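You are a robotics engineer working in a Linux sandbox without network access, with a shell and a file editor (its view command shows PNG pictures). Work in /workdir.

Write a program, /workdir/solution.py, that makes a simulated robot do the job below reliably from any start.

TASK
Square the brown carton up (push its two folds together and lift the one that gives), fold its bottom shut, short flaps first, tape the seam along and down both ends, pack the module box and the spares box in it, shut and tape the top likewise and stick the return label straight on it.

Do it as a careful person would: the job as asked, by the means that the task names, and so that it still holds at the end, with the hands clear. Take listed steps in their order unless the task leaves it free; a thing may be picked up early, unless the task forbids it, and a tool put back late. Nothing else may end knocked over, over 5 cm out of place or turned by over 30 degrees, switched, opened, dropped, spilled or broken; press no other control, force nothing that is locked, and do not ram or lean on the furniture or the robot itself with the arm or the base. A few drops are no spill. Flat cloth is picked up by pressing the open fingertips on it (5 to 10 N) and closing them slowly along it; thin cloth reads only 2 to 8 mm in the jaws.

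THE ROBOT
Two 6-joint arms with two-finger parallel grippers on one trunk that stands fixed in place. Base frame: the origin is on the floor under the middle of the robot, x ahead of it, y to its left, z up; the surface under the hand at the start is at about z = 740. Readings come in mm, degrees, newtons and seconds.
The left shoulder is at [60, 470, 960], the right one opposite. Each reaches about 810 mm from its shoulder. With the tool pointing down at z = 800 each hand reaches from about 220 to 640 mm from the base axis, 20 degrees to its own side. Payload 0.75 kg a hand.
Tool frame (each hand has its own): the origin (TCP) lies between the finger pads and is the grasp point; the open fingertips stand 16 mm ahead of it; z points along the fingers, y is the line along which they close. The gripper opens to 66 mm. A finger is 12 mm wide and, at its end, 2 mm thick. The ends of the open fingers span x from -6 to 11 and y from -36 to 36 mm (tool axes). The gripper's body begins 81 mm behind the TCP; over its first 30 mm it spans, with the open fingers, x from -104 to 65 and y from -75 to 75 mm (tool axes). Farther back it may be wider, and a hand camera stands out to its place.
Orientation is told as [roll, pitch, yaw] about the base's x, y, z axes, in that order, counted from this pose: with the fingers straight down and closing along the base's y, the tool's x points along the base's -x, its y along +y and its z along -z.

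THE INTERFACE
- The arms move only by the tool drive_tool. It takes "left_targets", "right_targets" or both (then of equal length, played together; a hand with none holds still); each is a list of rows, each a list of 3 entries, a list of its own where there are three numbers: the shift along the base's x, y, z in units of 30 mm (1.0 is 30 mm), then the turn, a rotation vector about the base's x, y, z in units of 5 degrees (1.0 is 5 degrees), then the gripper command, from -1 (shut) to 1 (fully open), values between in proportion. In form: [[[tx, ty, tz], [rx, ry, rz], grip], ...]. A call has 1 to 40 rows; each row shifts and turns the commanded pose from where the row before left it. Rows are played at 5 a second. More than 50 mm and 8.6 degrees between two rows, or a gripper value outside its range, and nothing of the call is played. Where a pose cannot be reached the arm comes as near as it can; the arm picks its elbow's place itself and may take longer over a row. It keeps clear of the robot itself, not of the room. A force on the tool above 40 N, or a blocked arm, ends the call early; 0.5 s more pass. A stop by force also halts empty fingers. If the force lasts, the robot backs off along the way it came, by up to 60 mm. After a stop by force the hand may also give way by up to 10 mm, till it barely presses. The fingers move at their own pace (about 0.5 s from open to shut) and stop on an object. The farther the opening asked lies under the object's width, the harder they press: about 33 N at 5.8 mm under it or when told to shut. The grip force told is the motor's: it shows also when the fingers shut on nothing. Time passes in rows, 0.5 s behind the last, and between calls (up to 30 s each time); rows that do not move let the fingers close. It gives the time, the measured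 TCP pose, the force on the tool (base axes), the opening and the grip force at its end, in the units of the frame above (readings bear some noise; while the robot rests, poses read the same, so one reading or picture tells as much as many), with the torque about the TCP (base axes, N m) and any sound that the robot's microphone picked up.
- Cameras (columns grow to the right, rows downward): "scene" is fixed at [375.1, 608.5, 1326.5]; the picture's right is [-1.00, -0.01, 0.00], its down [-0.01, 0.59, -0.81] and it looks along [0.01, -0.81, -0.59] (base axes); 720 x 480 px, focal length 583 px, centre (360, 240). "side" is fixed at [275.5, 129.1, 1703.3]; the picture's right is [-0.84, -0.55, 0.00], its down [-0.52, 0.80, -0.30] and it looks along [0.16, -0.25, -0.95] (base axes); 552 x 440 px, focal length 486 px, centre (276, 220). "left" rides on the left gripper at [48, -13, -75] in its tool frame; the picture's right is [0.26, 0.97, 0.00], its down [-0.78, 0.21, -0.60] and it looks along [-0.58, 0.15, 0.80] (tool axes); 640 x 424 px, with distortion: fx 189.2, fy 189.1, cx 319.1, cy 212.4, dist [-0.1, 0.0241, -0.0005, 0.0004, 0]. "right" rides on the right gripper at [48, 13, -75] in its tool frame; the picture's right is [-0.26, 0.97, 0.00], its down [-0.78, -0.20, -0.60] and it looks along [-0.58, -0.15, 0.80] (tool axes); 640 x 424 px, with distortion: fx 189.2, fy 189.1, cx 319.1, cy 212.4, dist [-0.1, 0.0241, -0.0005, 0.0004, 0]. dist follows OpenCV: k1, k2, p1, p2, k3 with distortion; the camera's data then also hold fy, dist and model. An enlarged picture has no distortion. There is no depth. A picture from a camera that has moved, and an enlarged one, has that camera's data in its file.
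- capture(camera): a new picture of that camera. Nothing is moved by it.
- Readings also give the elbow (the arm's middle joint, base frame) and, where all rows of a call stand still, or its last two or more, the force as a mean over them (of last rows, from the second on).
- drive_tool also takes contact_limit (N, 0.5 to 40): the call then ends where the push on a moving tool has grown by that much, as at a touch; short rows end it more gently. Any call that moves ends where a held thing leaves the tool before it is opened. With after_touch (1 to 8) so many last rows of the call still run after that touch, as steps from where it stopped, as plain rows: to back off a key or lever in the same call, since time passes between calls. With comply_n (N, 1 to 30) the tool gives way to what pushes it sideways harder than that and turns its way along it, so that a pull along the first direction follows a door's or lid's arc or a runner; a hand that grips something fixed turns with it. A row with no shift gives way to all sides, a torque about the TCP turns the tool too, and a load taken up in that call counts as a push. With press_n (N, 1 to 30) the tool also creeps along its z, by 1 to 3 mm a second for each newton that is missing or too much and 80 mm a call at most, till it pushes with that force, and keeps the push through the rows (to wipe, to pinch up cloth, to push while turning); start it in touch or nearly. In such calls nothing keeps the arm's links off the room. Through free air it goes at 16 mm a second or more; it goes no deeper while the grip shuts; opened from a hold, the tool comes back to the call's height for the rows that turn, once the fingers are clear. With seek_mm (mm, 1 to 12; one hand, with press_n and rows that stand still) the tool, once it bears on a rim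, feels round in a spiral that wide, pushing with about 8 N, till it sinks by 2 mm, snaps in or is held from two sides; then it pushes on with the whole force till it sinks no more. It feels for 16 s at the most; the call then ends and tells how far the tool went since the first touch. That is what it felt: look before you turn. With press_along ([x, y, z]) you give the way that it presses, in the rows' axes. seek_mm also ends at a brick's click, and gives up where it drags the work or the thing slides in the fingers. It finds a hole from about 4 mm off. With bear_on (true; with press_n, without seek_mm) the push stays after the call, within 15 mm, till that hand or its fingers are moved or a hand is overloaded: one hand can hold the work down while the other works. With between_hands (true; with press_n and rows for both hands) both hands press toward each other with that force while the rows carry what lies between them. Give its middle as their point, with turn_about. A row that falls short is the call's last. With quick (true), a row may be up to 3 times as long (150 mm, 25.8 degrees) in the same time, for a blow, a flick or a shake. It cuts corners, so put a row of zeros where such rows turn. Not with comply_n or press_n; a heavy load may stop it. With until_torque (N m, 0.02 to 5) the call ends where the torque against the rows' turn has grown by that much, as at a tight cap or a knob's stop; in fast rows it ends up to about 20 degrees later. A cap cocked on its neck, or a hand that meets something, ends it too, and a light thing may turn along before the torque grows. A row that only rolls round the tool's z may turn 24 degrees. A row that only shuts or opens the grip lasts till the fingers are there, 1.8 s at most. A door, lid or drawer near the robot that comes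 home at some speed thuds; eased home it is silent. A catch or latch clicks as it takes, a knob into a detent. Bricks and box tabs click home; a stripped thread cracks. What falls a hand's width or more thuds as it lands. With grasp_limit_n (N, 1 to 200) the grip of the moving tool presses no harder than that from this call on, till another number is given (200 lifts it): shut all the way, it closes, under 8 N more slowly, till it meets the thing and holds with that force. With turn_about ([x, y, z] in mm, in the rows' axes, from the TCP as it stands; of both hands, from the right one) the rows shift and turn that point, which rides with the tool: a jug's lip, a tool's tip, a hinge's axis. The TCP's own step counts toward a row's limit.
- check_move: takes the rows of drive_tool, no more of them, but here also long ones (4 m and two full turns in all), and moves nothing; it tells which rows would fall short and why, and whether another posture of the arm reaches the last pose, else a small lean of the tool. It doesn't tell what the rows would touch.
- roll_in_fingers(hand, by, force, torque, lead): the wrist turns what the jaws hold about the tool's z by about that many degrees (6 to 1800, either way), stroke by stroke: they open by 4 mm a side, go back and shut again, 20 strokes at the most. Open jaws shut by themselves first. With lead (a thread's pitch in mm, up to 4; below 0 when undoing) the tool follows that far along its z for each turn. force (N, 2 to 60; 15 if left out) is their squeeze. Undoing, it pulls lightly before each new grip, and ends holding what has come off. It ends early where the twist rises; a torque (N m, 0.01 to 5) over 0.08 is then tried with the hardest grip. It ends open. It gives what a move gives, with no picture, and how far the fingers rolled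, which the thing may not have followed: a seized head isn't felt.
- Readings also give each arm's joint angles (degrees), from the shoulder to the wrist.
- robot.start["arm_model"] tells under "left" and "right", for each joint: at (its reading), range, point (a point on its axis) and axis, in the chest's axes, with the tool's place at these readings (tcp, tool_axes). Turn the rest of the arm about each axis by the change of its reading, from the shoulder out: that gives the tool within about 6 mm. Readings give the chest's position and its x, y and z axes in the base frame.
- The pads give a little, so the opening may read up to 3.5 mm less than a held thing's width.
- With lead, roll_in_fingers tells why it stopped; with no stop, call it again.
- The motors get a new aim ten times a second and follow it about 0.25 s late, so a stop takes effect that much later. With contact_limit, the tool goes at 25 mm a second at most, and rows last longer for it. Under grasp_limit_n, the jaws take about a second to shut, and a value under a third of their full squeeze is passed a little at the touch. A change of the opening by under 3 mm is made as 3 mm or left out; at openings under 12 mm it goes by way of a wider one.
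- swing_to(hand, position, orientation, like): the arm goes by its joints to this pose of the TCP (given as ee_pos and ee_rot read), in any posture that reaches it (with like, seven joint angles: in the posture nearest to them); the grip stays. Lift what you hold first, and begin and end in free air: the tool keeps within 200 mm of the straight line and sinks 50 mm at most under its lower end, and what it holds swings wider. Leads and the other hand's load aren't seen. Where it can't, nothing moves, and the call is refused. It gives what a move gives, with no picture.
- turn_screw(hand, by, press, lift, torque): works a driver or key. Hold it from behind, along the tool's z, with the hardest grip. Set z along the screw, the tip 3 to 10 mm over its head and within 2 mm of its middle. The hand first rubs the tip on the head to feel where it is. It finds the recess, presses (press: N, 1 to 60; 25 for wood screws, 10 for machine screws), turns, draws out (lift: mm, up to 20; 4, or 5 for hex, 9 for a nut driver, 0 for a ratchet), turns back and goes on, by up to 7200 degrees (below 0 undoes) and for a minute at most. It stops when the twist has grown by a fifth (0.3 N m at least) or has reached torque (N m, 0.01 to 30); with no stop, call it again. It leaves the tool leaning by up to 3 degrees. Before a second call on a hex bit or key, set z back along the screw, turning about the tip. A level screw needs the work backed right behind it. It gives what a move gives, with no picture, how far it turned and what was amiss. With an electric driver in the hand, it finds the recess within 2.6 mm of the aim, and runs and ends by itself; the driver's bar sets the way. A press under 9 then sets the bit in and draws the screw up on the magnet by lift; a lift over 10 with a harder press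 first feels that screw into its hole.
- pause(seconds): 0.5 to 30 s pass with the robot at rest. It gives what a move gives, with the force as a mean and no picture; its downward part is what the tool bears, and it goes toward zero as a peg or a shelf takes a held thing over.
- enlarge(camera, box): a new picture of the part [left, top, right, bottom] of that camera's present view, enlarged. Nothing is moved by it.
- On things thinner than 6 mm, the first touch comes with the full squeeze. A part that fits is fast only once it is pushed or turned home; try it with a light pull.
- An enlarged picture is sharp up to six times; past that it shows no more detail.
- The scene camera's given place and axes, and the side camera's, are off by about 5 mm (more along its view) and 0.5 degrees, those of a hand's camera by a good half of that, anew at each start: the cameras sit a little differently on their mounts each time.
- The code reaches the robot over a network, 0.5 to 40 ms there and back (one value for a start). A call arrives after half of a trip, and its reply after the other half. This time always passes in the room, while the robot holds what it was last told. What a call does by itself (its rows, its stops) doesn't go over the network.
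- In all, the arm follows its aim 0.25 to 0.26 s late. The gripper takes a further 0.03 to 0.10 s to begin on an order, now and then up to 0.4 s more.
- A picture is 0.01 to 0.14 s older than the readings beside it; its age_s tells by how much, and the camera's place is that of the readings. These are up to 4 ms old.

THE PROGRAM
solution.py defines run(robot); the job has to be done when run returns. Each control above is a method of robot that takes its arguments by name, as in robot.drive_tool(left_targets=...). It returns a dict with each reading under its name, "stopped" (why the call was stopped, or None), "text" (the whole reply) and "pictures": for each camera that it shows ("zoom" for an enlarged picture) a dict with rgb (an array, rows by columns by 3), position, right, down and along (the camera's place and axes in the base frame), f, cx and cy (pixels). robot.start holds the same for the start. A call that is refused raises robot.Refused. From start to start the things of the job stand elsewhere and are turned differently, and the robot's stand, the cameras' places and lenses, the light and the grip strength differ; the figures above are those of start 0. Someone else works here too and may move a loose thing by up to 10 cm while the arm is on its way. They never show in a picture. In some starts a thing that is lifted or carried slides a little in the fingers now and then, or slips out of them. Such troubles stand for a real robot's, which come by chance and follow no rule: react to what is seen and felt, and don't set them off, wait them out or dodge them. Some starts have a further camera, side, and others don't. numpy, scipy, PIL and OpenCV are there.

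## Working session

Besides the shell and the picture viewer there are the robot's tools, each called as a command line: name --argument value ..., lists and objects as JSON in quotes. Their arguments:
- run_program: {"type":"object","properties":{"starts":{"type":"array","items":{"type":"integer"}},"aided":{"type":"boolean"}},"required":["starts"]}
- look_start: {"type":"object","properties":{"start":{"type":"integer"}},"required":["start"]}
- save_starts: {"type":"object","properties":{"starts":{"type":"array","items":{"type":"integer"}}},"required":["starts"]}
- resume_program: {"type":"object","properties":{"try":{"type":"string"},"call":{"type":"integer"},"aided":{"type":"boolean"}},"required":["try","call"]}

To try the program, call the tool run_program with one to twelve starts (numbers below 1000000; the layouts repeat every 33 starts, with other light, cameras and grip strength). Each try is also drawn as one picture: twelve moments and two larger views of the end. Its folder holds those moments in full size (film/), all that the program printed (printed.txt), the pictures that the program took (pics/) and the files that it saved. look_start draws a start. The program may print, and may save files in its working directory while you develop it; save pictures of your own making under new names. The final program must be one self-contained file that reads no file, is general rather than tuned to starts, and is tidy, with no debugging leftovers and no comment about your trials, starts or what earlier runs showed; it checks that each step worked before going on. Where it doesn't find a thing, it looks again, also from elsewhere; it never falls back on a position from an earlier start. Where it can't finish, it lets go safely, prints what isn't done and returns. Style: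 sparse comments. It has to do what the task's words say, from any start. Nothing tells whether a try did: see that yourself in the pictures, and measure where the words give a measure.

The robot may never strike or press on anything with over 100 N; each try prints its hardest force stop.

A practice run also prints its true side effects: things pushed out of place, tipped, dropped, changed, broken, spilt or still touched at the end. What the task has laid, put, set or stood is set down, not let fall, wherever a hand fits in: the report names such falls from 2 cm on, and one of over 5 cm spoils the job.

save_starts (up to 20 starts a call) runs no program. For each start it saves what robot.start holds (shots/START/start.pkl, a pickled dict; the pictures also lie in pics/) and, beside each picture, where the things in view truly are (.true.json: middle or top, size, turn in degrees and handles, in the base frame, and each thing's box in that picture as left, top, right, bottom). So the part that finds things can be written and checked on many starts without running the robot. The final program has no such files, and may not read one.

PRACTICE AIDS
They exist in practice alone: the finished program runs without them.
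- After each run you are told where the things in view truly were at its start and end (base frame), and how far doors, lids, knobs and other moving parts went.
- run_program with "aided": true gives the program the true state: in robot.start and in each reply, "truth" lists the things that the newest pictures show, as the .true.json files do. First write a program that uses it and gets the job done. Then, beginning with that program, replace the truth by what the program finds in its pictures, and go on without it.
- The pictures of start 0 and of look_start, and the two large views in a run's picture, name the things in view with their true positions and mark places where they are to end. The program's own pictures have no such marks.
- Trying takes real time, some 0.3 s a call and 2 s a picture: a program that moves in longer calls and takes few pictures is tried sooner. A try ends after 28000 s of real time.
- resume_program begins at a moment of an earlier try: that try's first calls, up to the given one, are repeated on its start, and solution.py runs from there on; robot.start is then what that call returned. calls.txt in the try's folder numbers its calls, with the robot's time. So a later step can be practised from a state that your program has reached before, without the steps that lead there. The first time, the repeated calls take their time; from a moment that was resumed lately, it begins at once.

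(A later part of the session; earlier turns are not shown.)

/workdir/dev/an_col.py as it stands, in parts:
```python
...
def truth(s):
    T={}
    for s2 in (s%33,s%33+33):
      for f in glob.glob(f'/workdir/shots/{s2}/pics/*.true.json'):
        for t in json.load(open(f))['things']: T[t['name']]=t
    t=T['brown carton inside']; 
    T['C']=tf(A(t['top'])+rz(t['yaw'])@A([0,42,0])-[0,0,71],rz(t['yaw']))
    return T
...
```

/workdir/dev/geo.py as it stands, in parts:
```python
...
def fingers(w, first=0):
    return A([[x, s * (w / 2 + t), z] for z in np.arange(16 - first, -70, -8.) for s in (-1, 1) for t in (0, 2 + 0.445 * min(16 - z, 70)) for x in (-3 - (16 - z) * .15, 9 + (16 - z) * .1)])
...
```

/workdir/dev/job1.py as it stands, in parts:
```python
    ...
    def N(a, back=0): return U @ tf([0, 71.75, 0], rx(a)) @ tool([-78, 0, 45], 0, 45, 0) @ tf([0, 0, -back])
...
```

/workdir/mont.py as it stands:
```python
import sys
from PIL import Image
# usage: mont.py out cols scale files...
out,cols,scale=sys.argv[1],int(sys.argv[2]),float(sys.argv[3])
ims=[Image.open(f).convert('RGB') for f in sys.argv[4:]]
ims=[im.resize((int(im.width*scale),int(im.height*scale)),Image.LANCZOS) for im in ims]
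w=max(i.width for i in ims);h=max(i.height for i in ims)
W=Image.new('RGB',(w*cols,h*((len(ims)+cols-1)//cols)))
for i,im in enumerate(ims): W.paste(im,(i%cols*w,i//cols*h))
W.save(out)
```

```bash
cd /workdir/dev; cat dbg.py; grep -l "gun" ../runs/0[45]*/log.txt | tr '\n' ' '; python3 - <<'E'
import pickle,cv2,numpy as np
L=pickle.load(open('/workdir/runs/077_start28/log.pkl','rb'))
ims=[(e['n'],e['tag']) for e in L if 'pictures' in e['r'] and e['r']['pictures']]
print(ims)
E
ls ../runs/04[0-9]*/[0-9]*.png ../runs/05[0-9]*/[0-9]*.png | awk -F/ '{print $3}' | uniq -c | tr '\n' ' '; cat an_gun.py | cut -c1-220
```

```text
def overlay(v, T, Q, kinds, col=(255, 0, 255), img=None, scale=1):
    img = cv2.resize(v.rgb, None, fx=scale, fy=scale, interpolation=cv2.INTER_CUBIC) if img is None else img
    E = edge_points(v, T, Q, kinds, gap=3)
    if E is not None:
        for u in E[2]: cv2.circle(img, tuple((((u + 0.5) * scale - 0.5) * 16).round().astype(int)), 10, col, -1, cv2.LINE_AA, 4)
    return img
def mont(ims, cols, fn='/tmp/m.png'):
    h = max(i.shape[0] for i in ims); w = max(i.shape[1] for i in ims)
    W = np.zeros((h * ((len(ims) + cols - 1) // cols), w * cols, 3), np.uint8)
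    for i, im in enumerate(ims): W[i // cols * h:i // cols * h + im.shape[0], i % cols * w:i % cols * w + im.shape[1]] = im
    cv2.imwrite(fn, W[..., ::-1])
def pic(e): return View(list(e['r']['pictures'].values())[0])
../runs/042_start28/log.txt ../runs/057_start28/log.txt ../runs/058_start28/log.txt ../runs/059_start28/log.txt [(251, 'a'), (259, 'a'), (266, 'a'), (268, 'a'), (270, 'a'), (277, 'a'), (280, 'a'), (282, 'a'), (284, 'a'), (294, 'right'), (301, 's'), (307, 's'), (312, 's'), (315, 's'), (317, 's'), (320, 's'), (323, 's'), (334, 'a'), (336, 'left'), (337, 'z'), (339, 'left'), (340, 'z'), (343, 'left'), (344, 'z'), (347, 'right'), (348, 'z')]
      9 040_start28       6 041_start28       8 042_start28       4 044_start28       6 045_start28       6 046_start28       8 047_start28       2 048_start28       9 049_start28       9 052_start28       8 053_start28       9 054_start28       7 055_start28       5 056_start28       1 057_start28      11 058_start28       8 059_start28 exec(open('lib1.py').read()); exec(open('geo.py').read()); up = lambda T, z: tf([0, 0, z]) @ T; exec(open('gun0.py').read())
import sys
def score(poses):
    best = -99
    for flip in (False, True):
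        Q = [ik('right', T, flip) for T in poses]
        if any(q is None for q in Q): return -99, 0
        Q = A(Q)
        m = min((Q - LIM[:, 0]).min(), (LIM[:, 1] - Q).min(), (Q[:, 2].min() - A0 - 10), np.abs(Q[:, 4]).min() - 5, 75 - np.abs(np.diff(Q, axis=0)).max())
        if m > best: best, f = m, flip
    return best, (f if best > -99 else 0)
for l0, l1 in ((35, -55),):
  way = [(130, -55, l0), (116, -20, l0), (112, 10, l0 * .8), (60, 14, l0 * .4), (0, 14, 0), (-60, 14, -20), (-112, 10, -40), (-116, -20, l1), (-116, -55, l1), (-130, -55, l1)]
  for name, grip in [(f'{p}/{r}', tf([-44, -16, -3], ry(-p) @ rz(r) @ DOWN)) for p, r in ((30, 0), (15, 0), (0, 0), (-15, 0), (10, 180), (30, 180), (35, 180), (40, 180), (50, 180))]:
    for rim in (908, 840):
        res = []
        for head in range(30, 270, 15):
            o = max((score([tf([x, y, rim], rz(head - 180)) @ gun_pose([X, 0, z], 180, l) @ grip for X, z, l in way]) + (x, y)) for x in (350, 390, 430, 470) for y in (-60, -110, -160, -210))
            if o[0] > 0: res.append(f'{head}:{o[0]:.0f}{"f" if o[1] else ""}({o[2]},{o[3]})')
        print(l0, name, rim, *res)
```

```bash
mkdir -p /workdir/src; cd /workdir/src; cat > base.py <<'E'
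"""Erects, packs, tapes and labels a carton with two arms. Lengths are in mm, angles in degrees, forces in N."""
import cv2
import numpy as np
from scipy.spatial.transform import Rotation

A = np.array
EX, EY, EZ = np.eye(3)
HANDS = ('left', 'right')
BENCH = 740.0
DOWN = np.diag([-1.0, 1.0, -1.0])


class Trouble(Exception):
    """A step did not work."""


# ---------------------------------------------------------------- geometry

def sd(a): return np.sin(np.radians(a))
def cd(a): return np.cos(np.radians(a))
def norm(v): return np.linalg.norm(v, axis=-1)
def unit(v): return A(v, float) / norm(v)
def wrap(a, period=360.0): return (a + period / 2) % period - period / 2
def rv(v): return Rotation.from_rotvec(np.radians(v)).as_matrix()
def vr(R): return np.degrees(Rotation.from_matrix(R).as_rotvec())
def rx(a): return A([[1, 0, 0], [0, cd(a), -sd(a)], [0, sd(a), cd(a)]])
def ry(a): return A([[cd(a), 0, sd(a)], [0, 1, 0], [-sd(a), 0, cd(a)]])
def rz(a): return A([[cd(a), -sd(a), 0], [sd(a), cd(a), 0], [0, 0, 1]])
def axes(z, y): return np.column_stack([np.cross(y, z), y, z])


def tf(p=(0, 0, 0), R=None):
    T = np.eye(4)
    T[:3, 3] = p
    if R is not None:
        T[:3, :3] = R
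    return T


def inv(T): return tf(-T[:3, :3].T @ T[:3, 3], T[:3, :3].T)
def at(T, p): return np.asarray(p, float) @ T[:3, :3].T + T[:3, 3]
def up(T, z): return tf([0, 0, z]) @ T
def back(T, d): return T @ tf([0, 0, -d])
def tip(T): return at(T, [0, 0, 16])
def nudge(T, x): return T @ tf(x[:3], rv(x[3:6]))
def place(x, z=BENCH): return tf([x[0], x[1], z], rz(x[2]))
def yaw_of(T): return np.degrees(np.arctan2(T[1, 0], T[0, 0]))
def turn_between(T0, T1): return vr(T1[:3, :3] @ T0[:3, :3].T)


def blend(T0, T1, s):
    return tf(T0[:3, 3] + s * (T1[:3, 3] - T0[:3, 3]), rv(s * turn_between(T0, T1)) @ T0[:3, :3])


def tool(p, head, tilt=0.0, roll=0.0):
    """Fingertips at p, leaning by `tilt` so that they point toward `head`; `roll` turns about the fingers."""
    R = rz(head) @ ry(-tilt) @ rz(roll) @ DOWN
    return tf(A(p, float) - 16 * R[:, 2], R)


def eye(p, dist, head, tilt, roll=0.0):
    """The tool pose whose camera sees p clear of the fingers, from that distance and direction."""
    R = rz(head) @ ry(-tilt) @ rz(roll) @ DOWN
    S = R @ ry(10)
    return tf(A(p, float) - dist * R[:, 2] - S @ [48, 0, -75], S)


# ---------------------------------------------------------------- kinematics

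SHOULDER = {'left': A([60.0, 470, 960]), 'right': A([60.0, -470, 960])}
SIGN = {'left': -1, 'right': 1}
UPPER, FORE, HAND, BEND = np.hypot(300, 60), 300.0, 200.0, np.degrees(np.arctan2(60, 300))
LIMITS = A([[-175, -104, 2, -175, -105, -175], [175, 70, 178, 175, 126, 175]], float)
STIFF = np.radians([77, 265, 227, 45, 55, 20])
FRICTION = A([0.13, 0.65, 0.4, 0.18, 0.13, 0.17])


def chain(h, q):
    """The tool's pose, and a point and the direction of each joint's axis."""
    s = SIGN[h]
    R0 = rz(s * q[0])
    elbow = SHOULDER[h] + R0 @ ry(q[1]) @ [60, 0, 300]
    R2 = R0 @ ry(q[1] + q[2])
    w = elbow + FORE * R2[:, 2]
    R3 = R2 @ rz(s * q[3])
    R = R3 @ ry(q[4]) @ rz(s * q[5])
    return (tf(w + HAND * R[:, 2], R), A([SHOULDER[h], SHOULDER[h], elbow, w, w, w]),
            A([s * EZ, R0[:, 1], R0[:, 1], s * R2[:, 2], R3[:, 1], s * R[:, 2]]))


def fk(h, q): return chain(h, q)[0]


def ik(h, T, flip=False):
    s = SIGN[h]
    w = T[:3, 3] - HAND * T[:3, 2] - SHOULDER[h]
    d = norm(w)
    if not 100 < d < UPPER + FORE - 0.5:
        return None
    head, slope = np.degrees(np.arctan2([w[1], np.hypot(w[0], w[1])], [w[0], w[2]]))
    a, b = np.degrees(np.arccos([(UPPER**2 + d**2 - FORE**2) / (2 * UPPER * d),
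                                 (UPPER**2 + FORE**2 - d**2) / (2 * UPPER * FORE)]))
    M = (rz(head) @ ry(slope - a + 180 - b)).T @ T[:3, :3]
    q4, q5, q6 = np.degrees(np.arctan2([M[1, 2], np.hypot(M[0, 2], M[1, 2]), M[2, 1]], [M[0, 2], M[2, 2], -M[2, 0]]))
    if flip:
        q4, q5, q6 = wrap(q4 + 180), -q5, wrap(q6 + 180)
    return A([s * head, slope - a - BEND, 180 - b + BEND, s * q4, q5, s * q6])


def follow(h, T, q0):
    """The joint angles for T that lie nearest to q0."""
    q = ik(h, T)
    if q is None:
        return None
    both = q, q * [1, 1, 1, 1, -1, 1] + [0, 0, 0, 180, 0, 180]
    return min((q0 + wrap(c - q0) for c in both), key=lambda c: np.abs(c - q0).sum())


def dense(way, step=30.0, turn=8.0):
    out = way[:1]
    for T0, T1 in zip(way, way[1:]):
        n = int(max(norm(T1[:3, 3] - T0[:3, 3]) / step, norm(turn_between(T0, T1)) / turn)) + 1
        out += [blend(T0, T1, (i + 1) / n) for i in range(n - 1)] + [T1]
    return out


def ease(h, way):
    """How many degrees the joints have to spare along these poses, and whether the wrist is flipped for that."""
    way, best = dense(way), (-99.0, False)
    for flip in (False, True):
        Q = [ik(h, way[0], flip)]
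        for T in way:
            if Q[-1] is not None:
                Q.append(follow(h, T, Q[-1]))
        if Q[-1] is None:
            break
        Q = A(Q)
        spare = min((Q - LIMITS[0]).min(), (LIMITS[1] - Q).min(), Q[:, 2].min() - BEND - 5,
                    45 - np.abs(np.diff(Q, axis=0)).max(), 2 * np.abs(Q[:, 4]).min() - 8)
        best = max(best, (float(spare), flip))
        if spare > 10:
            break
    return best


OUTLINE = A([[x, s * y, z] for s in (-1, 1) for x, y, z in
             ((0, 36, 16), (18, 75, -78), (-18, 75, -78), (65, 30, -65), (-104, 24, -95), (-104, 24, -140),
              (35, 35, -230), (-35, 35, -230))], float)


def swing(h, q0, q1, floor):
    """Joint angles from q0 to q1: the wrist goes round the shoulder, with the whole hand above `floor`."""
    wrists = [at(fk(h, q), [0, 0, -HAND]) - SHOULDER[h] for q in (q0, q1)]
    w0, w1 = (A([norm(w[:2]), w[2]]) for w in wrists)
    n = int(max(np.abs(q1 - q0).max() / 4, norm(w1 - w0) / 25)) + 1

    def angles(s, more):
        w = w0 + s * (w1 - w0) + more
        w *= min(1, (UPPER + FORE - 1) / norm(w))
        q = q0 + s * (q1 - q0)
        q[1:3] = ik(h, tf(SHOULDER[h] + [w[0], 0, w[1] + HAND]))[1:3]
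        return q

    def lack(q):
        P = at(fk(h, q), OUTLINE)
        return np.maximum([150 - norm((P - SHOULDER[h])[:, :2]).min(), floor - P[:, 2].min()], 0)

    def rise(s, more):
        return [angles(s, more * k) for k in np.arange(0, 1, 25 / max(norm(more), 25))]

    S, more = np.linspace(0, 1, n + 1), np.zeros((n + 1, 2))
    for _ in range(3):
        more += [lack(angles(s, m)) for s, m in zip(S, more)]
    return A(rise(0, more[0]) + [angles(s, m) for s, m in zip(S, more)] + rise(1, more[-1])[::-1])


def lead(h, q, push=np.zeros(3), point=(0, 0, 16), load=(0, (0, 0, 0))):
    """How far the soft joints must be aimed ahead to bear the arm, a load and a push at a point of the tool."""
    T, P, ax = chain(h, q)

    def torque(p, force, n=6):
        return (ax * np.cross(p - P, force)).sum(1) * (np.arange(6) < n) / 1000

    return (torque(P[2], 5.5 * EZ, 2) + torque(P[3], 7 * EZ, 3) + torque(at(T, point), push)
            + torque(at(T, load[1]), load[0] * EZ)) / STIFF

E
cat > /tmp/an_sv.py <<'E'
exec(open('/workdir/src/base.py').read()); np.set_printoptions(suppress=True,linewidth=200)
SURVEY = [(((400, 220), 400, -10, 10, 0), ((380, -200), 400, 20, 10, 0)),
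          (((400, 120), 400, -40, 25, 80), ((400, -170), 400, 80, 30, 90)),
          (((420, 100), 400, -10, 30, -70), ((400, -170), 380, 100, 35, -70)),
          (((400, -80), 400, -90, 30, -90), ((460, -480), 360, 0, 8, 0)),
          (((400, -120), 400, -80, 35, 0), ((450, -430), 380, -10, 25, 90)),
          (((400, -80), 380, -100, 40, 110), ((400, -300), 400, 100, 30, 150)),
          (((350, 20), 330, -50, 5, 90), ((400, -350), 380, 60, 35, 0))]
for pair in SURVEY:
    Ts=[eye([*p,BENCH],*r) for p,*r in pair]
    print([ (ik(h,T).round() if ik(h,T) is not None else None, tip(T).round(), at(T,OUTLINE)[:,2].min().round()) for h,T in zip(HANDS,Ts)], norm(at(Ts[0],OUTLINE)[:,None]-at(Ts[1],OUTLINE)).min().round())
E
python3 /tmp/an_sv.py | sed 's/array//g; s/np.float64//g; s/\.,/,/g'
```

```text
[(([38,  8, 80,  0, 92, 28.]), ([ 379,  224, 1043.]), (1043.0)), (([41,  8, 81, -0, 92, 21.]), ([ 360, -207, 1043.]), (1043.0))] 279.0
[(([ 36, -14, 115,  13,  58,  69.]), ([ 326,  223, 1016.]), (1001.0)), (([  14,  -22,  126,   27,   56, -164.]), ([ 343, -313, 1002.]), (984.0))] 480.0
[(([ 74,  10,  89, -28,  79,   1.]), ([ 275,   95, 1007.]), (990.0)), (([  6,  20,  82,  30,  91, -30.]), ([ 456, -316,  977.]), (958.0))] 347.0
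[(([  47,    9,   93,   16,   50, -137.]), ([ 369,   71, 1002.]), (984.0)), (([-1,  8, 87, -0, 87, -1.]), ([ 455, -480, 1004.]), (1004.0))] 457.0
[(([ 50,  21,  72,  13,  65, -33.]), ([ 374,   25, 1005.]), (1005.0)), (([ 36, -20, 124, -27,  68, -33.]), ([ 338, -378,  996.]), (980.0))] 223.0
[(([26, 36, 67, 45, 79, 23.]), ([462, 102, 949.]), (927.0)), (([-21,   8, 100,  35,  90,  84.]), ([ 415, -475,  988.]), (979.0))] 546.0
[(([50, 28, 65, 10, 82, 88.]), ([361,  56, 971.]), (968.0)), (([-19, -21, 126,  26,  72, -86.]), ([ 332, -468,  989.]), (989.0))] 427.0
```

```bash
cd /workdir/src; cat > arm.py <<'E'

# ---------------------------------------------------------------- moving the arms

class Dropped(Trouble):
    """A held thing left the fingers."""


class Arm:
    """One arm. `goal` is where the tool should truly be, `aim` is what the motors were told for that."""

    def __init__(self, side, reply):
        self.side, self.reply = side, reply
        self.offset, self.mount = np.zeros(6), np.zeros(6)
        self.bias, self.trim, self.way = np.zeros(6), np.zeros(6), np.zeros(6)
        self.push, self.point, self.load = np.zeros(3), A([0, 0, 16.0]), (0, np.zeros(3))
        self.grip, self.adrift = 1.0, False
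        self.q = self.joints()
        self.goal = self.pose()
        self.aim = tf(self.goal[:3, 3] + [1, 0, 7.5], DOWN)

    def read(self):
        R = Rotation.from_euler('xyz', self.reply[self.side + '_ee_rot'], degrees=True).as_matrix()
        return tf(self.reply[self.side + '_ee_pos'], R @ DOWN)

    def joints(self):
        rough = np.delete(A(self.reply[self.side + '_joint angles'], float), 2)
        q = follow(self.side, self.read(), rough)
        return q if q is not None and np.abs(q - rough).max() < 0.5 else rough

    def pose(self): return fk(self.side, self.joints() + self.offset)
    def width(self): return self.reply[self.side + '_gripper_width']
    def miss(self): return tip(self.pose()) - tip(self.goal)

    def angles(self, T):
        q = follow(self.side, T, self.q)
        if q is None:
            raise Trouble(f'the {self.side} arm does not reach that far')
        return q

    def calibrate(self, offset, mount):
        self.q = self.q + offset - self.offset
        self.offset, self.mount, self.goal = offset, mount, fk(self.side, self.q)

    def aim_for(self, q):
        ahead = lead(self.side, q, self.push, self.point, self.load) + FRICTION * self.way + self.bias + self.trim
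        return fk(self.side, q - self.offset + ahead)

    def advance(self, T, push):
        q = self.angles(T)
        if min((q - LIMITS[0]).min(), (LIMITS[1] - q).min()) < 1 or np.abs(q - self.q).max() > 40:
            raise Trouble(f'the {self.side} arm is at the end of a joint')
        self.way = np.clip(self.way + (q - self.q) / 0.2, -1, 1)
        self.q, self.goal, self.push = q, T, push
        return self.aim_for(q)

    def restart(self):
        """Carry on from where a stopped call has left the arm."""
        self.q = self.joints() + self.offset
        self.goal, self.push, self.way, self.trim = self.pose(), np.zeros(3), np.zeros(6), np.zeros(6)
        self.aim, self.adrift = self.aim_for(self.q), True

    def correct(self, gain):
        """Learn from the miss at rest in free air; returns what is left of it, joint by joint."""
        e = self.angles(self.goal) - follow(self.side, self.pose(), self.q)
        if self.adrift:
            self.aim, self.adrift = fk(self.side, self.angles(self.aim) - e), False
            return 0 * e
        if abs(self.q[4]) > 20:
            self.bias += gain * np.clip(e, -1, 1)
        return e


class Arms:
    def __init__(self, robot):
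        self.robot, self.reply = robot, robot.start
        self.arm = {h: Arm(h, robot.start) for h in HANDS}
        self.left, self.right = self.arm['left'], self.arm['right']

    def call(self, name, **args):
        try:
            reply = getattr(self.robot, name)(**args)
        except self.robot.Refused as why:
            raise Trouble(f'{name} was refused: {why}')
        if 'left_ee_pos' in reply:
            self.reply = self.left.reply = self.right.reply = reply
        return reply

    def go(self, left=None, right=None, gl=None, gr=None, fl=None, fr=None, step=30.0, turn=6.0, rows=1, hold=0, **more):
        """Move through the poses given for each hand, with grips gl, gr, while the pushes change to fl, fr."""
        ways, pushes = {}, {}
        for arm, way, grip, push in zip((self.left, self.right), (left, right), (gl, gr), (fl, fr)):
            if way is not None or grip is not None or push is not None:
                ways[arm] = [arm.goal] + (way if isinstance(way, list) else [arm.goal if way is None else way])
                pushes[arm] = arm.push, arm.push if push is None else A(push, float)
                arm.grip = arm.grip if grip is None else grip
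        poses = []
        for i in range(max(map(len, ways.values())) - 1):
            legs = {arm: (way[min(i, len(way) - 1)], way[min(i + 1, len(way) - 1)]) for arm, way in ways.items()}
            n = max(max(rows, norm(b[:3, 3] - a[:3, 3]) / step, norm(turn_between(a, b)) / turn) for a, b in legs.values())
            n = int(np.ceil(n - 1e-6))
            poses += [{arm: blend(a, b, (j + 1) / n) for arm, (a, b) in legs.items()} for j in range(n)]
        steps = [{arm: (T, pushes[arm][0] + (pushes[arm][1] - pushes[arm][0]) * (i + 1) / len(poses))
                  for arm, T in row.items()} for i, row in enumerate(poses)]
        try:
            played = [r for row in steps + steps[-1:] * hold for r in self.rows(row)]
        except Trouble:
            for arm in ways:
                arm.restart()
            raise
        for i in range(0, len(played), 40):
            targets = {arm.side + '_targets': [row[arm] for row in played[i:i + 40]] for arm in ways}
            self.check(self.call('drive_tool', **targets, **more), ways)

    @staticmethod
    def rows(row):
        moves = {}
        for arm, (T, push) in row.items():
            aim = arm.advance(T, push)
            moves[arm], arm.aim = (aim[:3, 3] - arm.aim[:3, 3], turn_between(arm.aim, aim)), aim
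        n = int(max(max(norm(d) / 49, norm(r) / 8.4) for d, r in moves.values())) + 1
        return [{arm: [(d / 30 / n).tolist(), (r / 5 / n).tolist(), float(arm.grip)] for arm, (d, r) in moves.items()}] * n

    @staticmethod
    def check(reply, arms):
        short = 'out of reach' in reply['text']
        if reply['stopped'] or short:
            far = max(norm(arm.miss()) for arm in arms) > 12
            for arm in arms:
                arm.restart()
            if reply['stopped']:
                raise (Dropped if 'left the tool' in reply['stopped'] else Trouble)(reply['stopped'])
            if far:
                raise Trouble('an arm fell short of its goal')
        for arm in arms:
            arm.q = follow(arm.side, arm.goal, arm.joints() + arm.offset)

    def move(self, h, way=None, grip=None, push=None, **more):
        self.go(**{h: way, 'g' + h[0]: grip, 'f' + h[0]: push}, **more)

    def hop(self, arm, q):
        """A short move by the joints, for where the wrist passes its singular posture."""
        arm.way = np.zeros(6)
        T = arm.aim_for(q)
        angles = Rotation.from_matrix(T[:3, :3] @ DOWN).as_euler('xyz', degrees=True)
        reply = self.call('swing_to', hand=arm.side, position=T[:3, 3].tolist(), orientation=angles.tolist(),
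                          like=np.insert(q - arm.offset, 2, 0).tolist())
        arm.aim, arm.goal, arm.q = T, fk(arm.side, q), q
        self.check(reply, [arm])

    def enter(self, floor, **ways):
        """Go, above `floor`, to the first pose of each hand's way, in the wrist posture that suits all of it."""
        rest = {}
        for h, way in ways.items():
            arm, (spare, flip) = self.arm[h], ease(h, way)
            if spare < 1:
                raise Trouble(f'the {h} arm cannot get there')
            arm.trim = np.zeros(6)
            Q = swing(h, arm.q, ik(h, way[0], flip), floor)
            near = np.flatnonzero(np.abs(Q[:, 4]) < 10)
            if len(near):
                i, j = near[0], min(near[-1] + 1, len(Q) - 1)
                if i:
                    self.move(h, [fk(h, q) for q in Q[:i]])
                self.hop(arm, Q[j])
                Q = Q[j:]
            rest[h] = [fk(h, q) for q in Q]
        self.go(**rest, hold=1)
        for h in ways:
            self.arm[h].correct(0.15)

    def settle(self, *hands, within=1.2):
        """Trim the aim till the hands rest on their goals."""
        for _ in range(3):
            off = [arm for arm in map(self.arm.get, hands)
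                   if max(norm(arm.miss()), norm(turn_between(arm.goal, arm.pose()))) > within]
            if not off:
                return
            for arm in off:
                e = np.clip(arm.correct(0), -3, 3)
                turning = np.abs(e) > 0.12
                arm.trim += e * np.where(turning & (e * arm.way < 0), 0.5, 1)
                arm.way = np.where(turning, np.sign(e), arm.way)
            self.go(**{arm.side: arm.goal for arm in off}, hold=1)

    def look(self, h):
        return View(self.call('capture', camera=h)['pictures'][h], self.arm[h])

E
cat > view.py <<'E'

# ---------------------------------------------------------------- pictures

class View:
    """A picture from a hand's camera."""

    def __init__(self, picture, arm):
        self.arm, self.q, self.rgb = arm, arm.joints(), picture['rgb']
        self.f, self.c = A([picture['f'], picture.get('fy', picture['f'])]), A([picture['cx'], picture['cy']])
        self.dist = A(picture.get('dist', np.zeros(5)), float)
        R = Rotation.from_matrix(np.column_stack([picture[k] for k in ('right', 'down', 'along')])).as_matrix()
        self.in_tool = inv(arm.read()) @ tf(picture['position'], R)
        self.T = self.pose(arm.offset, arm.mount)

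    def pose(self, offset, mount):
        return fk(self.arm.side, self.q + offset) @ nudge(self.in_tool, mount)

    def project(self, X, T=None):
        T = self.T if T is None else T
        d = (np.asarray(X, float) - T[:3, 3]) @ T[:3, :3]
        x = d[..., :2] / np.maximum(d[..., 2:], 1e-3)
        k1, k2, p1, p2, k3 = self.dist
        r2, a, b = np.minimum((x**2).sum(-1, keepdims=True), 9.0), x[..., :1], x[..., 1:]
        skew = np.concatenate([2 * p1 * a * b + p2 * (r2 + 2 * a * a), p1 * (r2 + 2 * b * b) + 2 * p2 * a * b], -1)
        return (x * (1 + r2 * (k1 + r2 * (k2 + r2 * k3))) + skew * (r2 < 9)) * self.f + self.c

    def rays(self, uv, T=None):
        T = self.T if T is None else T
        x = (np.asarray(uv, float) - self.c) / self.f
        x = cv2.undistortPointsIter(x.reshape(-1, 1, 2), np.eye(3), self.dist, None, None, (3, 30, 1e-8)).reshape(x.shape)
        return np.concatenate([x, np.ones_like(x[..., :1])], -1) @ T[:3, :3].T

E
cat > hook.py <<'E'

# ======== development hooks
import pickle, time, traceback, base64
np.set_printoptions(suppress=True, linewidth=200)
class Dev:
    n = 0; log = []; truth = {}; now = {}; out = None; tag = ''; job = None; t0 = time.time()
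def say(*a):
    if Dev.out is None: Dev.out = open('log.txt', 'w')
    t = ' '.join(map(str, a)).replace('. ', ' ').replace('.]', ']').replace('[ ', '[')
    while '  ' in t: t = t.replace('  ', ' ')
    print(f'[{Dev.n}]', t.replace('[ ', '['), file=Dev.out, flush=True)
_call = Arms.call
def call(self, name, **k):
    Dev.n += 1
    r = _call(self, name, **k)
    if r.get('pictures'):
        Dev.now = {t['name']: t for t in r.get('truth', [])}; Dev.truth.update(Dev.now)
        h = list(r['pictures'])[0]
        Dev.log.append(dict(n=Dev.n, tag=Dev.tag, h=h, r={**self.reply, **r}, cal={a.side: (a.offset, a.mount) for a in self.arm.values()}))
    if name in ('drive_tool', 'swing_to'):
        hs = [h for h in HANDS if h + '_targets' in k or k.get('hand') == h]
        extra = [f'{a}: {b}'[:150] for a, b in r.items() if not any(w in a for w in ('_ee_', 'contact_force', 'moment', 'gripper_width', 'grip_force', 'joint', 'elbow', 'chest', 'text', 'clock', 'truth', 'pictures', 'mean force', 'so far', 'stopped in')) and b is not None]
        say('hop' if name == 'swing_to' else '', ' | '.join(f"{h[0]} {tip(self.arm[h].pose()).round()} e{self.arm[h].miss().round()} {norm(turn_between(self.arm[h].goal, self.arm[h].pose())):.0f}d F{A(r[h + '_contact_force']).round()} w{r[h + '_gripper_width']}" for h in hs), *extra)
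    return r
Arms.call = call
def dump(): pickle.dump(Dev.log, open('log.pkl', 'wb'))
E
cat > t_sv.py <<'E'
SURVEY = [(((400, 220), 400, -10, 10, 0), ((380, -200), 400, 20, 10, 0)),
          (((400, 120), 400, -40, 25, 80), ((400, -170), 400, 80, 30, 50)),
          (((420, 100), 400, -10, 30, -70), ((400, -170), 380, 100, 35, -70)),
          (((400, -80), 400, -90, 30, -90), ((460, -480), 360, 0, 8, 0)),
          (((400, -120), 400, -80, 35, 0), ((450, -450), 380, -10, 25, 90)),
          (((400, -80), 380, -100, 40, 110), ((400, -300), 400, 100, 30, 150)),
          (((350, 20), 330, -50, 5, 90), ((400, -350), 380, 60, 35, 0))]
def run(robot):
    b = Arms(robot)
    try:
        for pair in SURVEY:
            b.enter(920, **{h: [eye([*p, BENCH], *r)] for h, (p, *r) in zip(HANDS, pair)})
            for h in HANDS: b.look(h)
        g = Dev.truth.get('blue tape gun')
        if g:
            Dev.tag = 'gun'
            for head, tilt in ((0, 10), (90, 45)):
                b.enter(880, right=[eye(g['centre'], 260, head, tilt)]); v = b.look('right')
            u = v.project(g['centre']); b.call('enlarge', camera='right', box=[int(u[0] - 150), max(int(u[1] - 100), 0), int(u[0] + 150), int(u[1] + 100)])
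    finally: dump()
E
cat > build.sh <<'E'
#!/bin/bash
cd /workdir/src; cat "$@" > /workdir/solution.py; python3 -m py_compile /workdir/solution.py
E
chmod +x build.sh; ./build.sh base.py arm.py view.py hook.py t_sv.py
```

```text
(no output)
```

run_program --starts '[28]' --aided true

```text
start 28: the program ran to its end; ended at 75 s after 29 calls; force stops 0; side effects: none; picture: runs/080_start28/film.png
truly, at the start (base frame, mm): brown carton middle [359.0, -160.0, 742.0], turned -90.0 degrees; module box middle [288.0, 29.0, 755.0], turned 1.0 degrees; brown carton inside top [317.0, -160.0, 813.0], turned -90.0 degrees; spares box middle [296.0, 159.0, 756.0], turned -97.0 degrees; return label middle [446.0, 105.0, 815.0], turned -68.0 degrees; label feeder middle [477.0, 117.0, 777.0], turned -68.0 degrees; brown carton back wall middle [358.0, -300.0, 751.0], turned to 178.0 degrees (shut 90.0, open 0.0); brown carton left wall middle [359.0, -130.0, 748.0], turned to 2.0 degrees (shut 90.0, open 0.0); brown carton back bottom flap middle [274.0, -300.0, 751.0], turned to 0.0 degrees (shut 90.0, open 0.0); brown carton back top flap middle [442.0, -301.0, 751.0], turned to 0.0 degrees (shut 90.0, open 0.0); brown carton right wall middle [358.0, -330.0, 744.0], turned to 2.0 degrees (shut 90.0, open 0.0); brown carton front bottom flap middle [275.0, -160.0, 742.0], turned to 0.0 degrees (shut 90.0, open 0.0); brown carton left bottom flap middle [279.0, -130.0, 748.0], turned to 0.0 degrees (shut 90.0, open 0.0); power socket middle [325.0, 310.0, 749.0], turned 3.0 degrees; guide pin middle [390.0, 310.0, 753.0], turned -87.0 degrees; brown carton front top flap middle [443.0, -161.0, 742.0], turned to 0.0 degrees (shut 90.0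, open 0.0)
truly, at the end (base frame, mm): brown carton middle [359.0, -160.0, 742.0], turned -90.0 degrees; module box middle [288.0, 29.0, 755.0], turned 1.0 degrees; brown carton inside top [317.0, -160.0, 813.0], turned -90.0 degrees; spares box middle [296.0, 159.0, 756.0], turned -97.0 degrees; return label middle [446.0, 105.0, 815.0], turned -68.0 degrees; blue tape gun middle [513.0, -564.0, 769.0], turned 6.0 degrees; label feeder middle [477.0, 117.0, 777.0], turned -68.0 degrees; brown carton left wall middle [359.0, -130.0, 748.0], turned to 2.0 degrees (shut 90.0, open 0.0); brown carton left top flap middle [439.0, -131.0, 748.0], turned to 0.0 degrees (shut 90.0, open 0.0); brown carton left bottom flap middle [279.0, -130.0, 748.0], turned to 0.0 degrees (shut 90.0, open 0.0); brown carton front top flap middle [443.0, -161.0, 742.0], turned to 0.0 degrees (shut 90.0, open 0.0); brown carton front bottom flap middle [275.0, -160.0, 742.0], turned to 0.0 degrees (shut 90.0, open 0.0); guide pin middle [390.0, 310.0, 753.0], turned -87.0 degrees; power socket middle [325.0, 310.0, 749.0], turned 3.0 degrees; guide pin middle [450.0, 310.0, 753.0], turned -95.0 degrees; magnet foot middle [385.0, 365.0, 750.0], turned -88.0 degrees
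truly, parts that move: brown carton back wall turns from 90 (shut) to 0 (open) degrees: 178 at the start, 178 to 178 on the way, 178 at the end; brown carton left wall turns from 90 (shut) to 0 (open) degrees: 2 at the start, 2 to 2 on the way, 2 at the end; brown carton back bottom flap turns from 90 (shut) to 0 (open) degrees: 0 at the start, 0 to 0 on the way, 0 at the end; brown carton back top flap turns from 90 (shut) to 0 (open) degrees: 0 at the start, 0 to 0 on the way, 0 at the end; brown carton right wall turns from 90 (shut) to 0 (open) degrees: 2 at the start, 2 to 2 on the way, 2 at the end; brown carton front bottom flap turns from 90 (shut) to 0 (open) degrees: 0 at the start, 0 to 0 on the way, 0 at the end; brown carton left bottom flap turns from 90 (shut) to 0 (open) degrees: 0 at the start, 0 to 0 on the way, 0 at the end; brown carton front top flap turns from 90 (shut) to 0 (open) degrees: 0 at the start, 0 to 0 on the way, 0 at the end
```

```bash
cd /workdir/src; d=$(ls -d ../runs/* | tail -1); cut -c1-170 $d/log.txt; cat $d/printed.txt | tail -5; ls $d/pics | head -8; python3 /workdir/mont.py /tmp/m.png 4 0.55 $d/pics/*left*.png $d/pics/*right*.png $d/pics/*zoom*.png
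```

```text
[1]  l [379 222 1043] e[0 -2 0] 0d F[11 -8 2] w66.0 | r [359 -207 1041] e[-1 -0 -2] 0d F[-3 -3 -1] w66.0
[4]  l [325 223 1016] e[-1 0 0] 0d F[5 -3 2] w66.0 | r [352 -297 1012] e[-1 0 0] 0d F[8 3 3] w66.0
[7]  l [275 96 1006] e[-0 0 -1] 0d F[-1 7 -2] w66.0 | r [448 -314 975] e[-7 2 -3] 5d F[-11 -0 -2] w66.0
[8]  l [275 95 1006] e[-0 0 -1] 0d F[-2 8 -2] w66.0 | r [456 -315 974] e[0 0 -3] 0d F[-12 -1 -3] w66.0
[11]  l [367 72 1000] e[-1 1 -2] 1d F[7 -8 0] w66.0 | r [454 -479 1003] e[-1 1 -1] 0d F[10 -0 2] w66.0
[14]  l [374 26 1006] e[-0 0 1] 0d F[-8 9 -4] w66.0 | r [337 -399 996] e[-1 -0 1] 0d F[7 3 2] w66.0
[17]  l [464 102 950] e[1 1 1] 1d F[-12 5 -0] w66.0 | r [353 -431 958] e[-61 44 -30] 73d F[-8 0 -2] w66.0
[18]  l [464 102 950] e[2 1 1] 1d F[-10 5 -0] w66.0 | r [415 -474 986] e[0 0 -2] 1d F[-6 3 -1] w66.0
[21]  l [361 55 973] e[-0 -1 1] 0d F[3 -3 -2] w66.0 | r [338 -468 988] e[6 0 -1] 21d F[7 -2 2] w66.0
[22]  l [361 55 973] e[-0 -1 2] 1d F[3 -4 -3] w66.0 | r [331 -468 989] e[-1 -0 -0] 0d F[7 -4 2] w66.0
[25]  r [514 -565 933] e[-1 -1 -1] 0d F[-12 2 -1] w66.0
[27]  r [511 -659 906] e[-2 -2 0] 0d F[-14 10 -3] w66.0
000_left.json
000_left.png
000_right.json
000_right.png
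000_scene.json
000_scene.png
000_side.json
000_side.png
```

View /tmp/m.png

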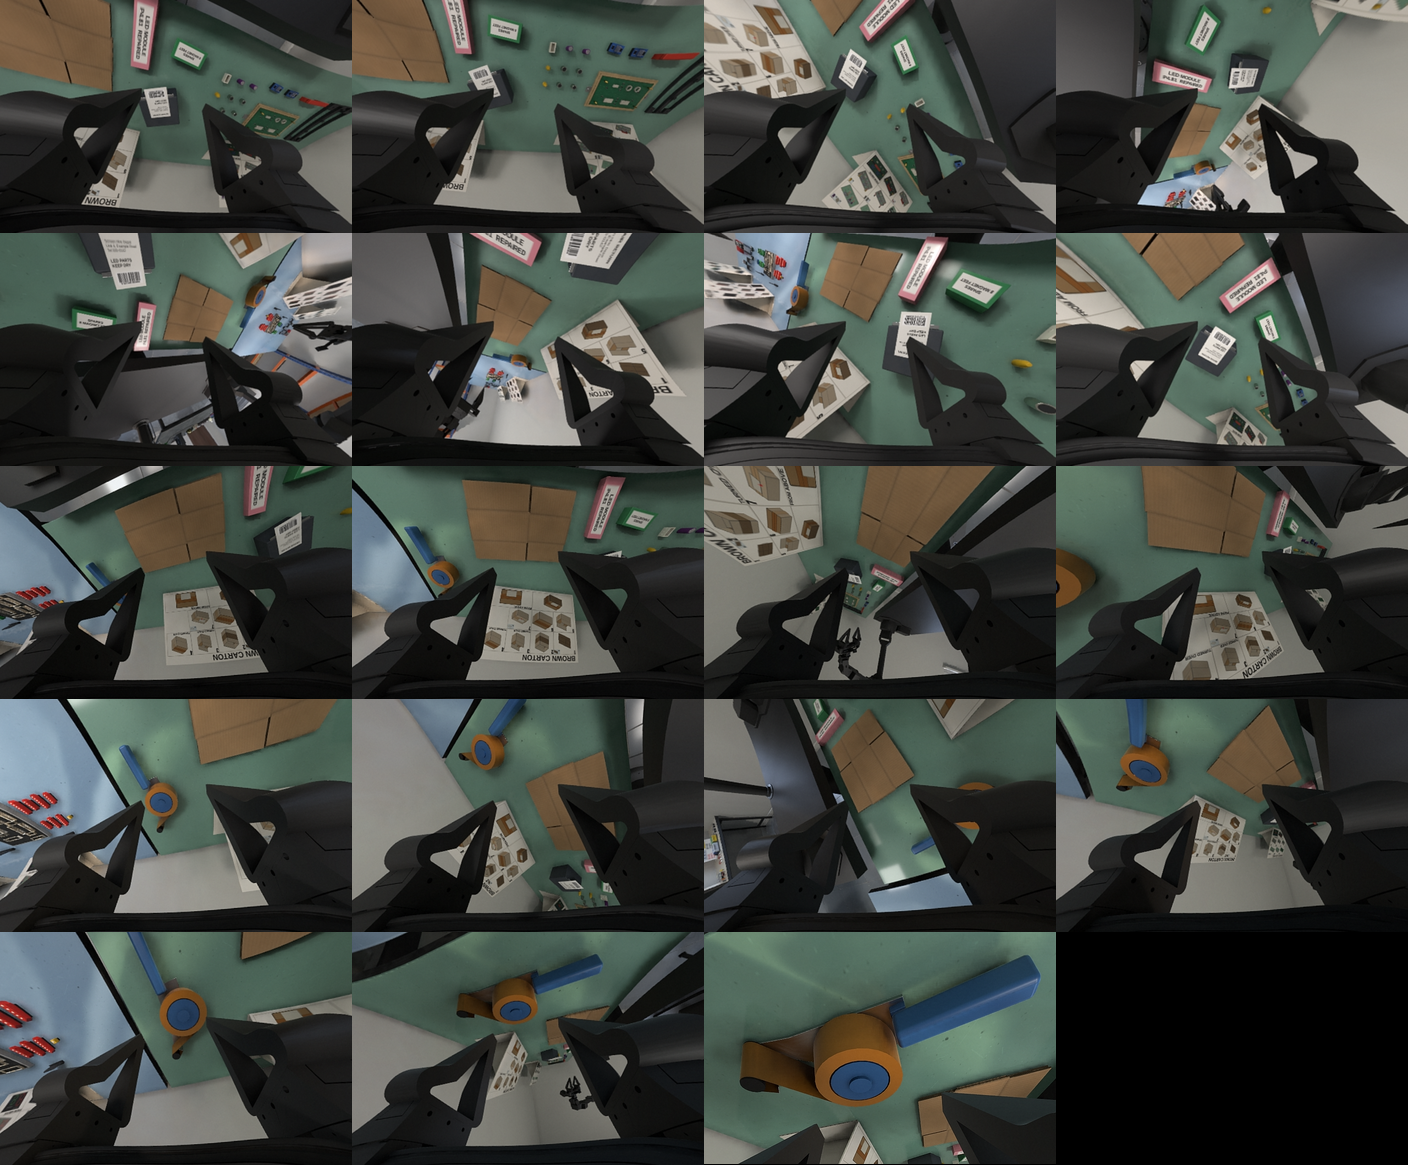

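```bash
cd /workdir; ls; ls src dev runs | head -200; wc -l src/*.py dev/*.py; cat build.sh src/build.sh 2>/dev/null
```

```text
__pycache__
dev
mont.py
pics
runs
shots
solution.py
src
start0
dev:
an.py
an_cal.py
an_cal2.py
an_cal3.py
an_col.py
an_fl.py
an_fr.py
an_gun.py
an_id.py
an_id2.py
an_id3.py
an_k.py
an_st.py
an_st2.py
build.sh
dbg.py
dry.py
geo.py
gun0.py
job0.py
job1.py
job2.py
job3.py
job4.py
lay.py
lib0.py
lib1.py
rect.py
resume.py
see.sh
state.py
t_a.py
t_b.py
t_c.py
t_cal.py
t_f.py
t_g.py
t_g2.py
t_h.py
t_id.py
t_k.py
t_sq.py
t_sq2.py
t_sq3.py
t_sq4.py
t_sq5.py
t_sq6.py
t_x.py
tl.sh
vis0.py

runs:
003_start6
004_start1
005_start28
006_start27
006_start28
007_start28
008_start28
009_start28
010_start28
011_start28
012_start28
013_start28
014_start27
014_start28
015_start28
016_start28
017_start28
018_start28
019_start28
020_start28
021_start28
022_start28
023_start28
024_start28
025_start28
026_start28
027_start28
028_start28
029_start28
030_start28
031_start28
032_start28
033_start28
034_start28
035_start28
036_start28
037_start28
038_start28
039_start28
040_start28
041_start28
042_start28
043_start28
044_start28
045_start28
046_start28
047_start28
048_start28
049_start28
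050_start28
051_start28
052_start28
053_start28
054_start28
055_start28
056_start28
057_start28
058_start28
059_start28
060_start28
061_start28
062_start28
063_start28
064_start28
065_start28
066_start28
067_start28
068_start28
069_start28
070_start28
071_start28
072_start28
073_start28
074_start28
075_start28
076_start28
077_start28
078_start28
079_start28
080_start28

src:
arm.py
base.py
build.sh
hook.py
t_sv.py
view.py
   187 src/arm.py
   186 src/base.py
    26 src/hook.py
    20 src/t_sv.py
    32 src/view.py
     7 dev/an.py
    36 dev/an_cal.py
    32 dev/an_cal2.py
    21 dev/an_cal3.py
    36 dev/an_col.py
    10 dev/an_fl.py
    24 dev/an_fr.py
    20 dev/an_gun.py
    24 dev/an_id.py
    20 dev/an_id2.py
    27 dev/an_id3.py
     9 dev/an_k.py
    35 dev/an_st.py
    21 dev/an_st2.py
    13 dev/dbg.py
    30 dev/dry.py
    27 dev/geo.py
    30 dev/gun0.py
    73 dev/job0.py
   142 dev/job1.py
    63 dev/job2.py
    55 dev/job3.py
    13 dev/job4.py
    23 dev/lay.py
   214 dev/lib0.py
   325 dev/lib1.py
    16 dev/rect.py
     9 dev/resume.py
     4 dev/state.py
     6 dev/t_a.py
    11 dev/t_b.py
    11 dev/t_c.py
    23 dev/t_cal.py
    12 dev/t_f.py
    25 dev/t_g.py
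    16 dev/t_g2.py
    19 dev/t_h.py
    18 dev/t_id.py
    12 dev/t_k.py
    25 dev/t_sq.py
    31 dev/t_sq2.py
    27 dev/t_sq3.py
    29 dev/t_sq4.py
    26 dev/t_sq5.py
    38 dev/t_sq6.py
    21 dev/t_x.py
   132 dev/vis0.py
  2292 total
#!/bin/bash
cd /workdir/src; cat "$@" > /workdir/solution.py; python3 -m py_compile /workdir/solution.py
```

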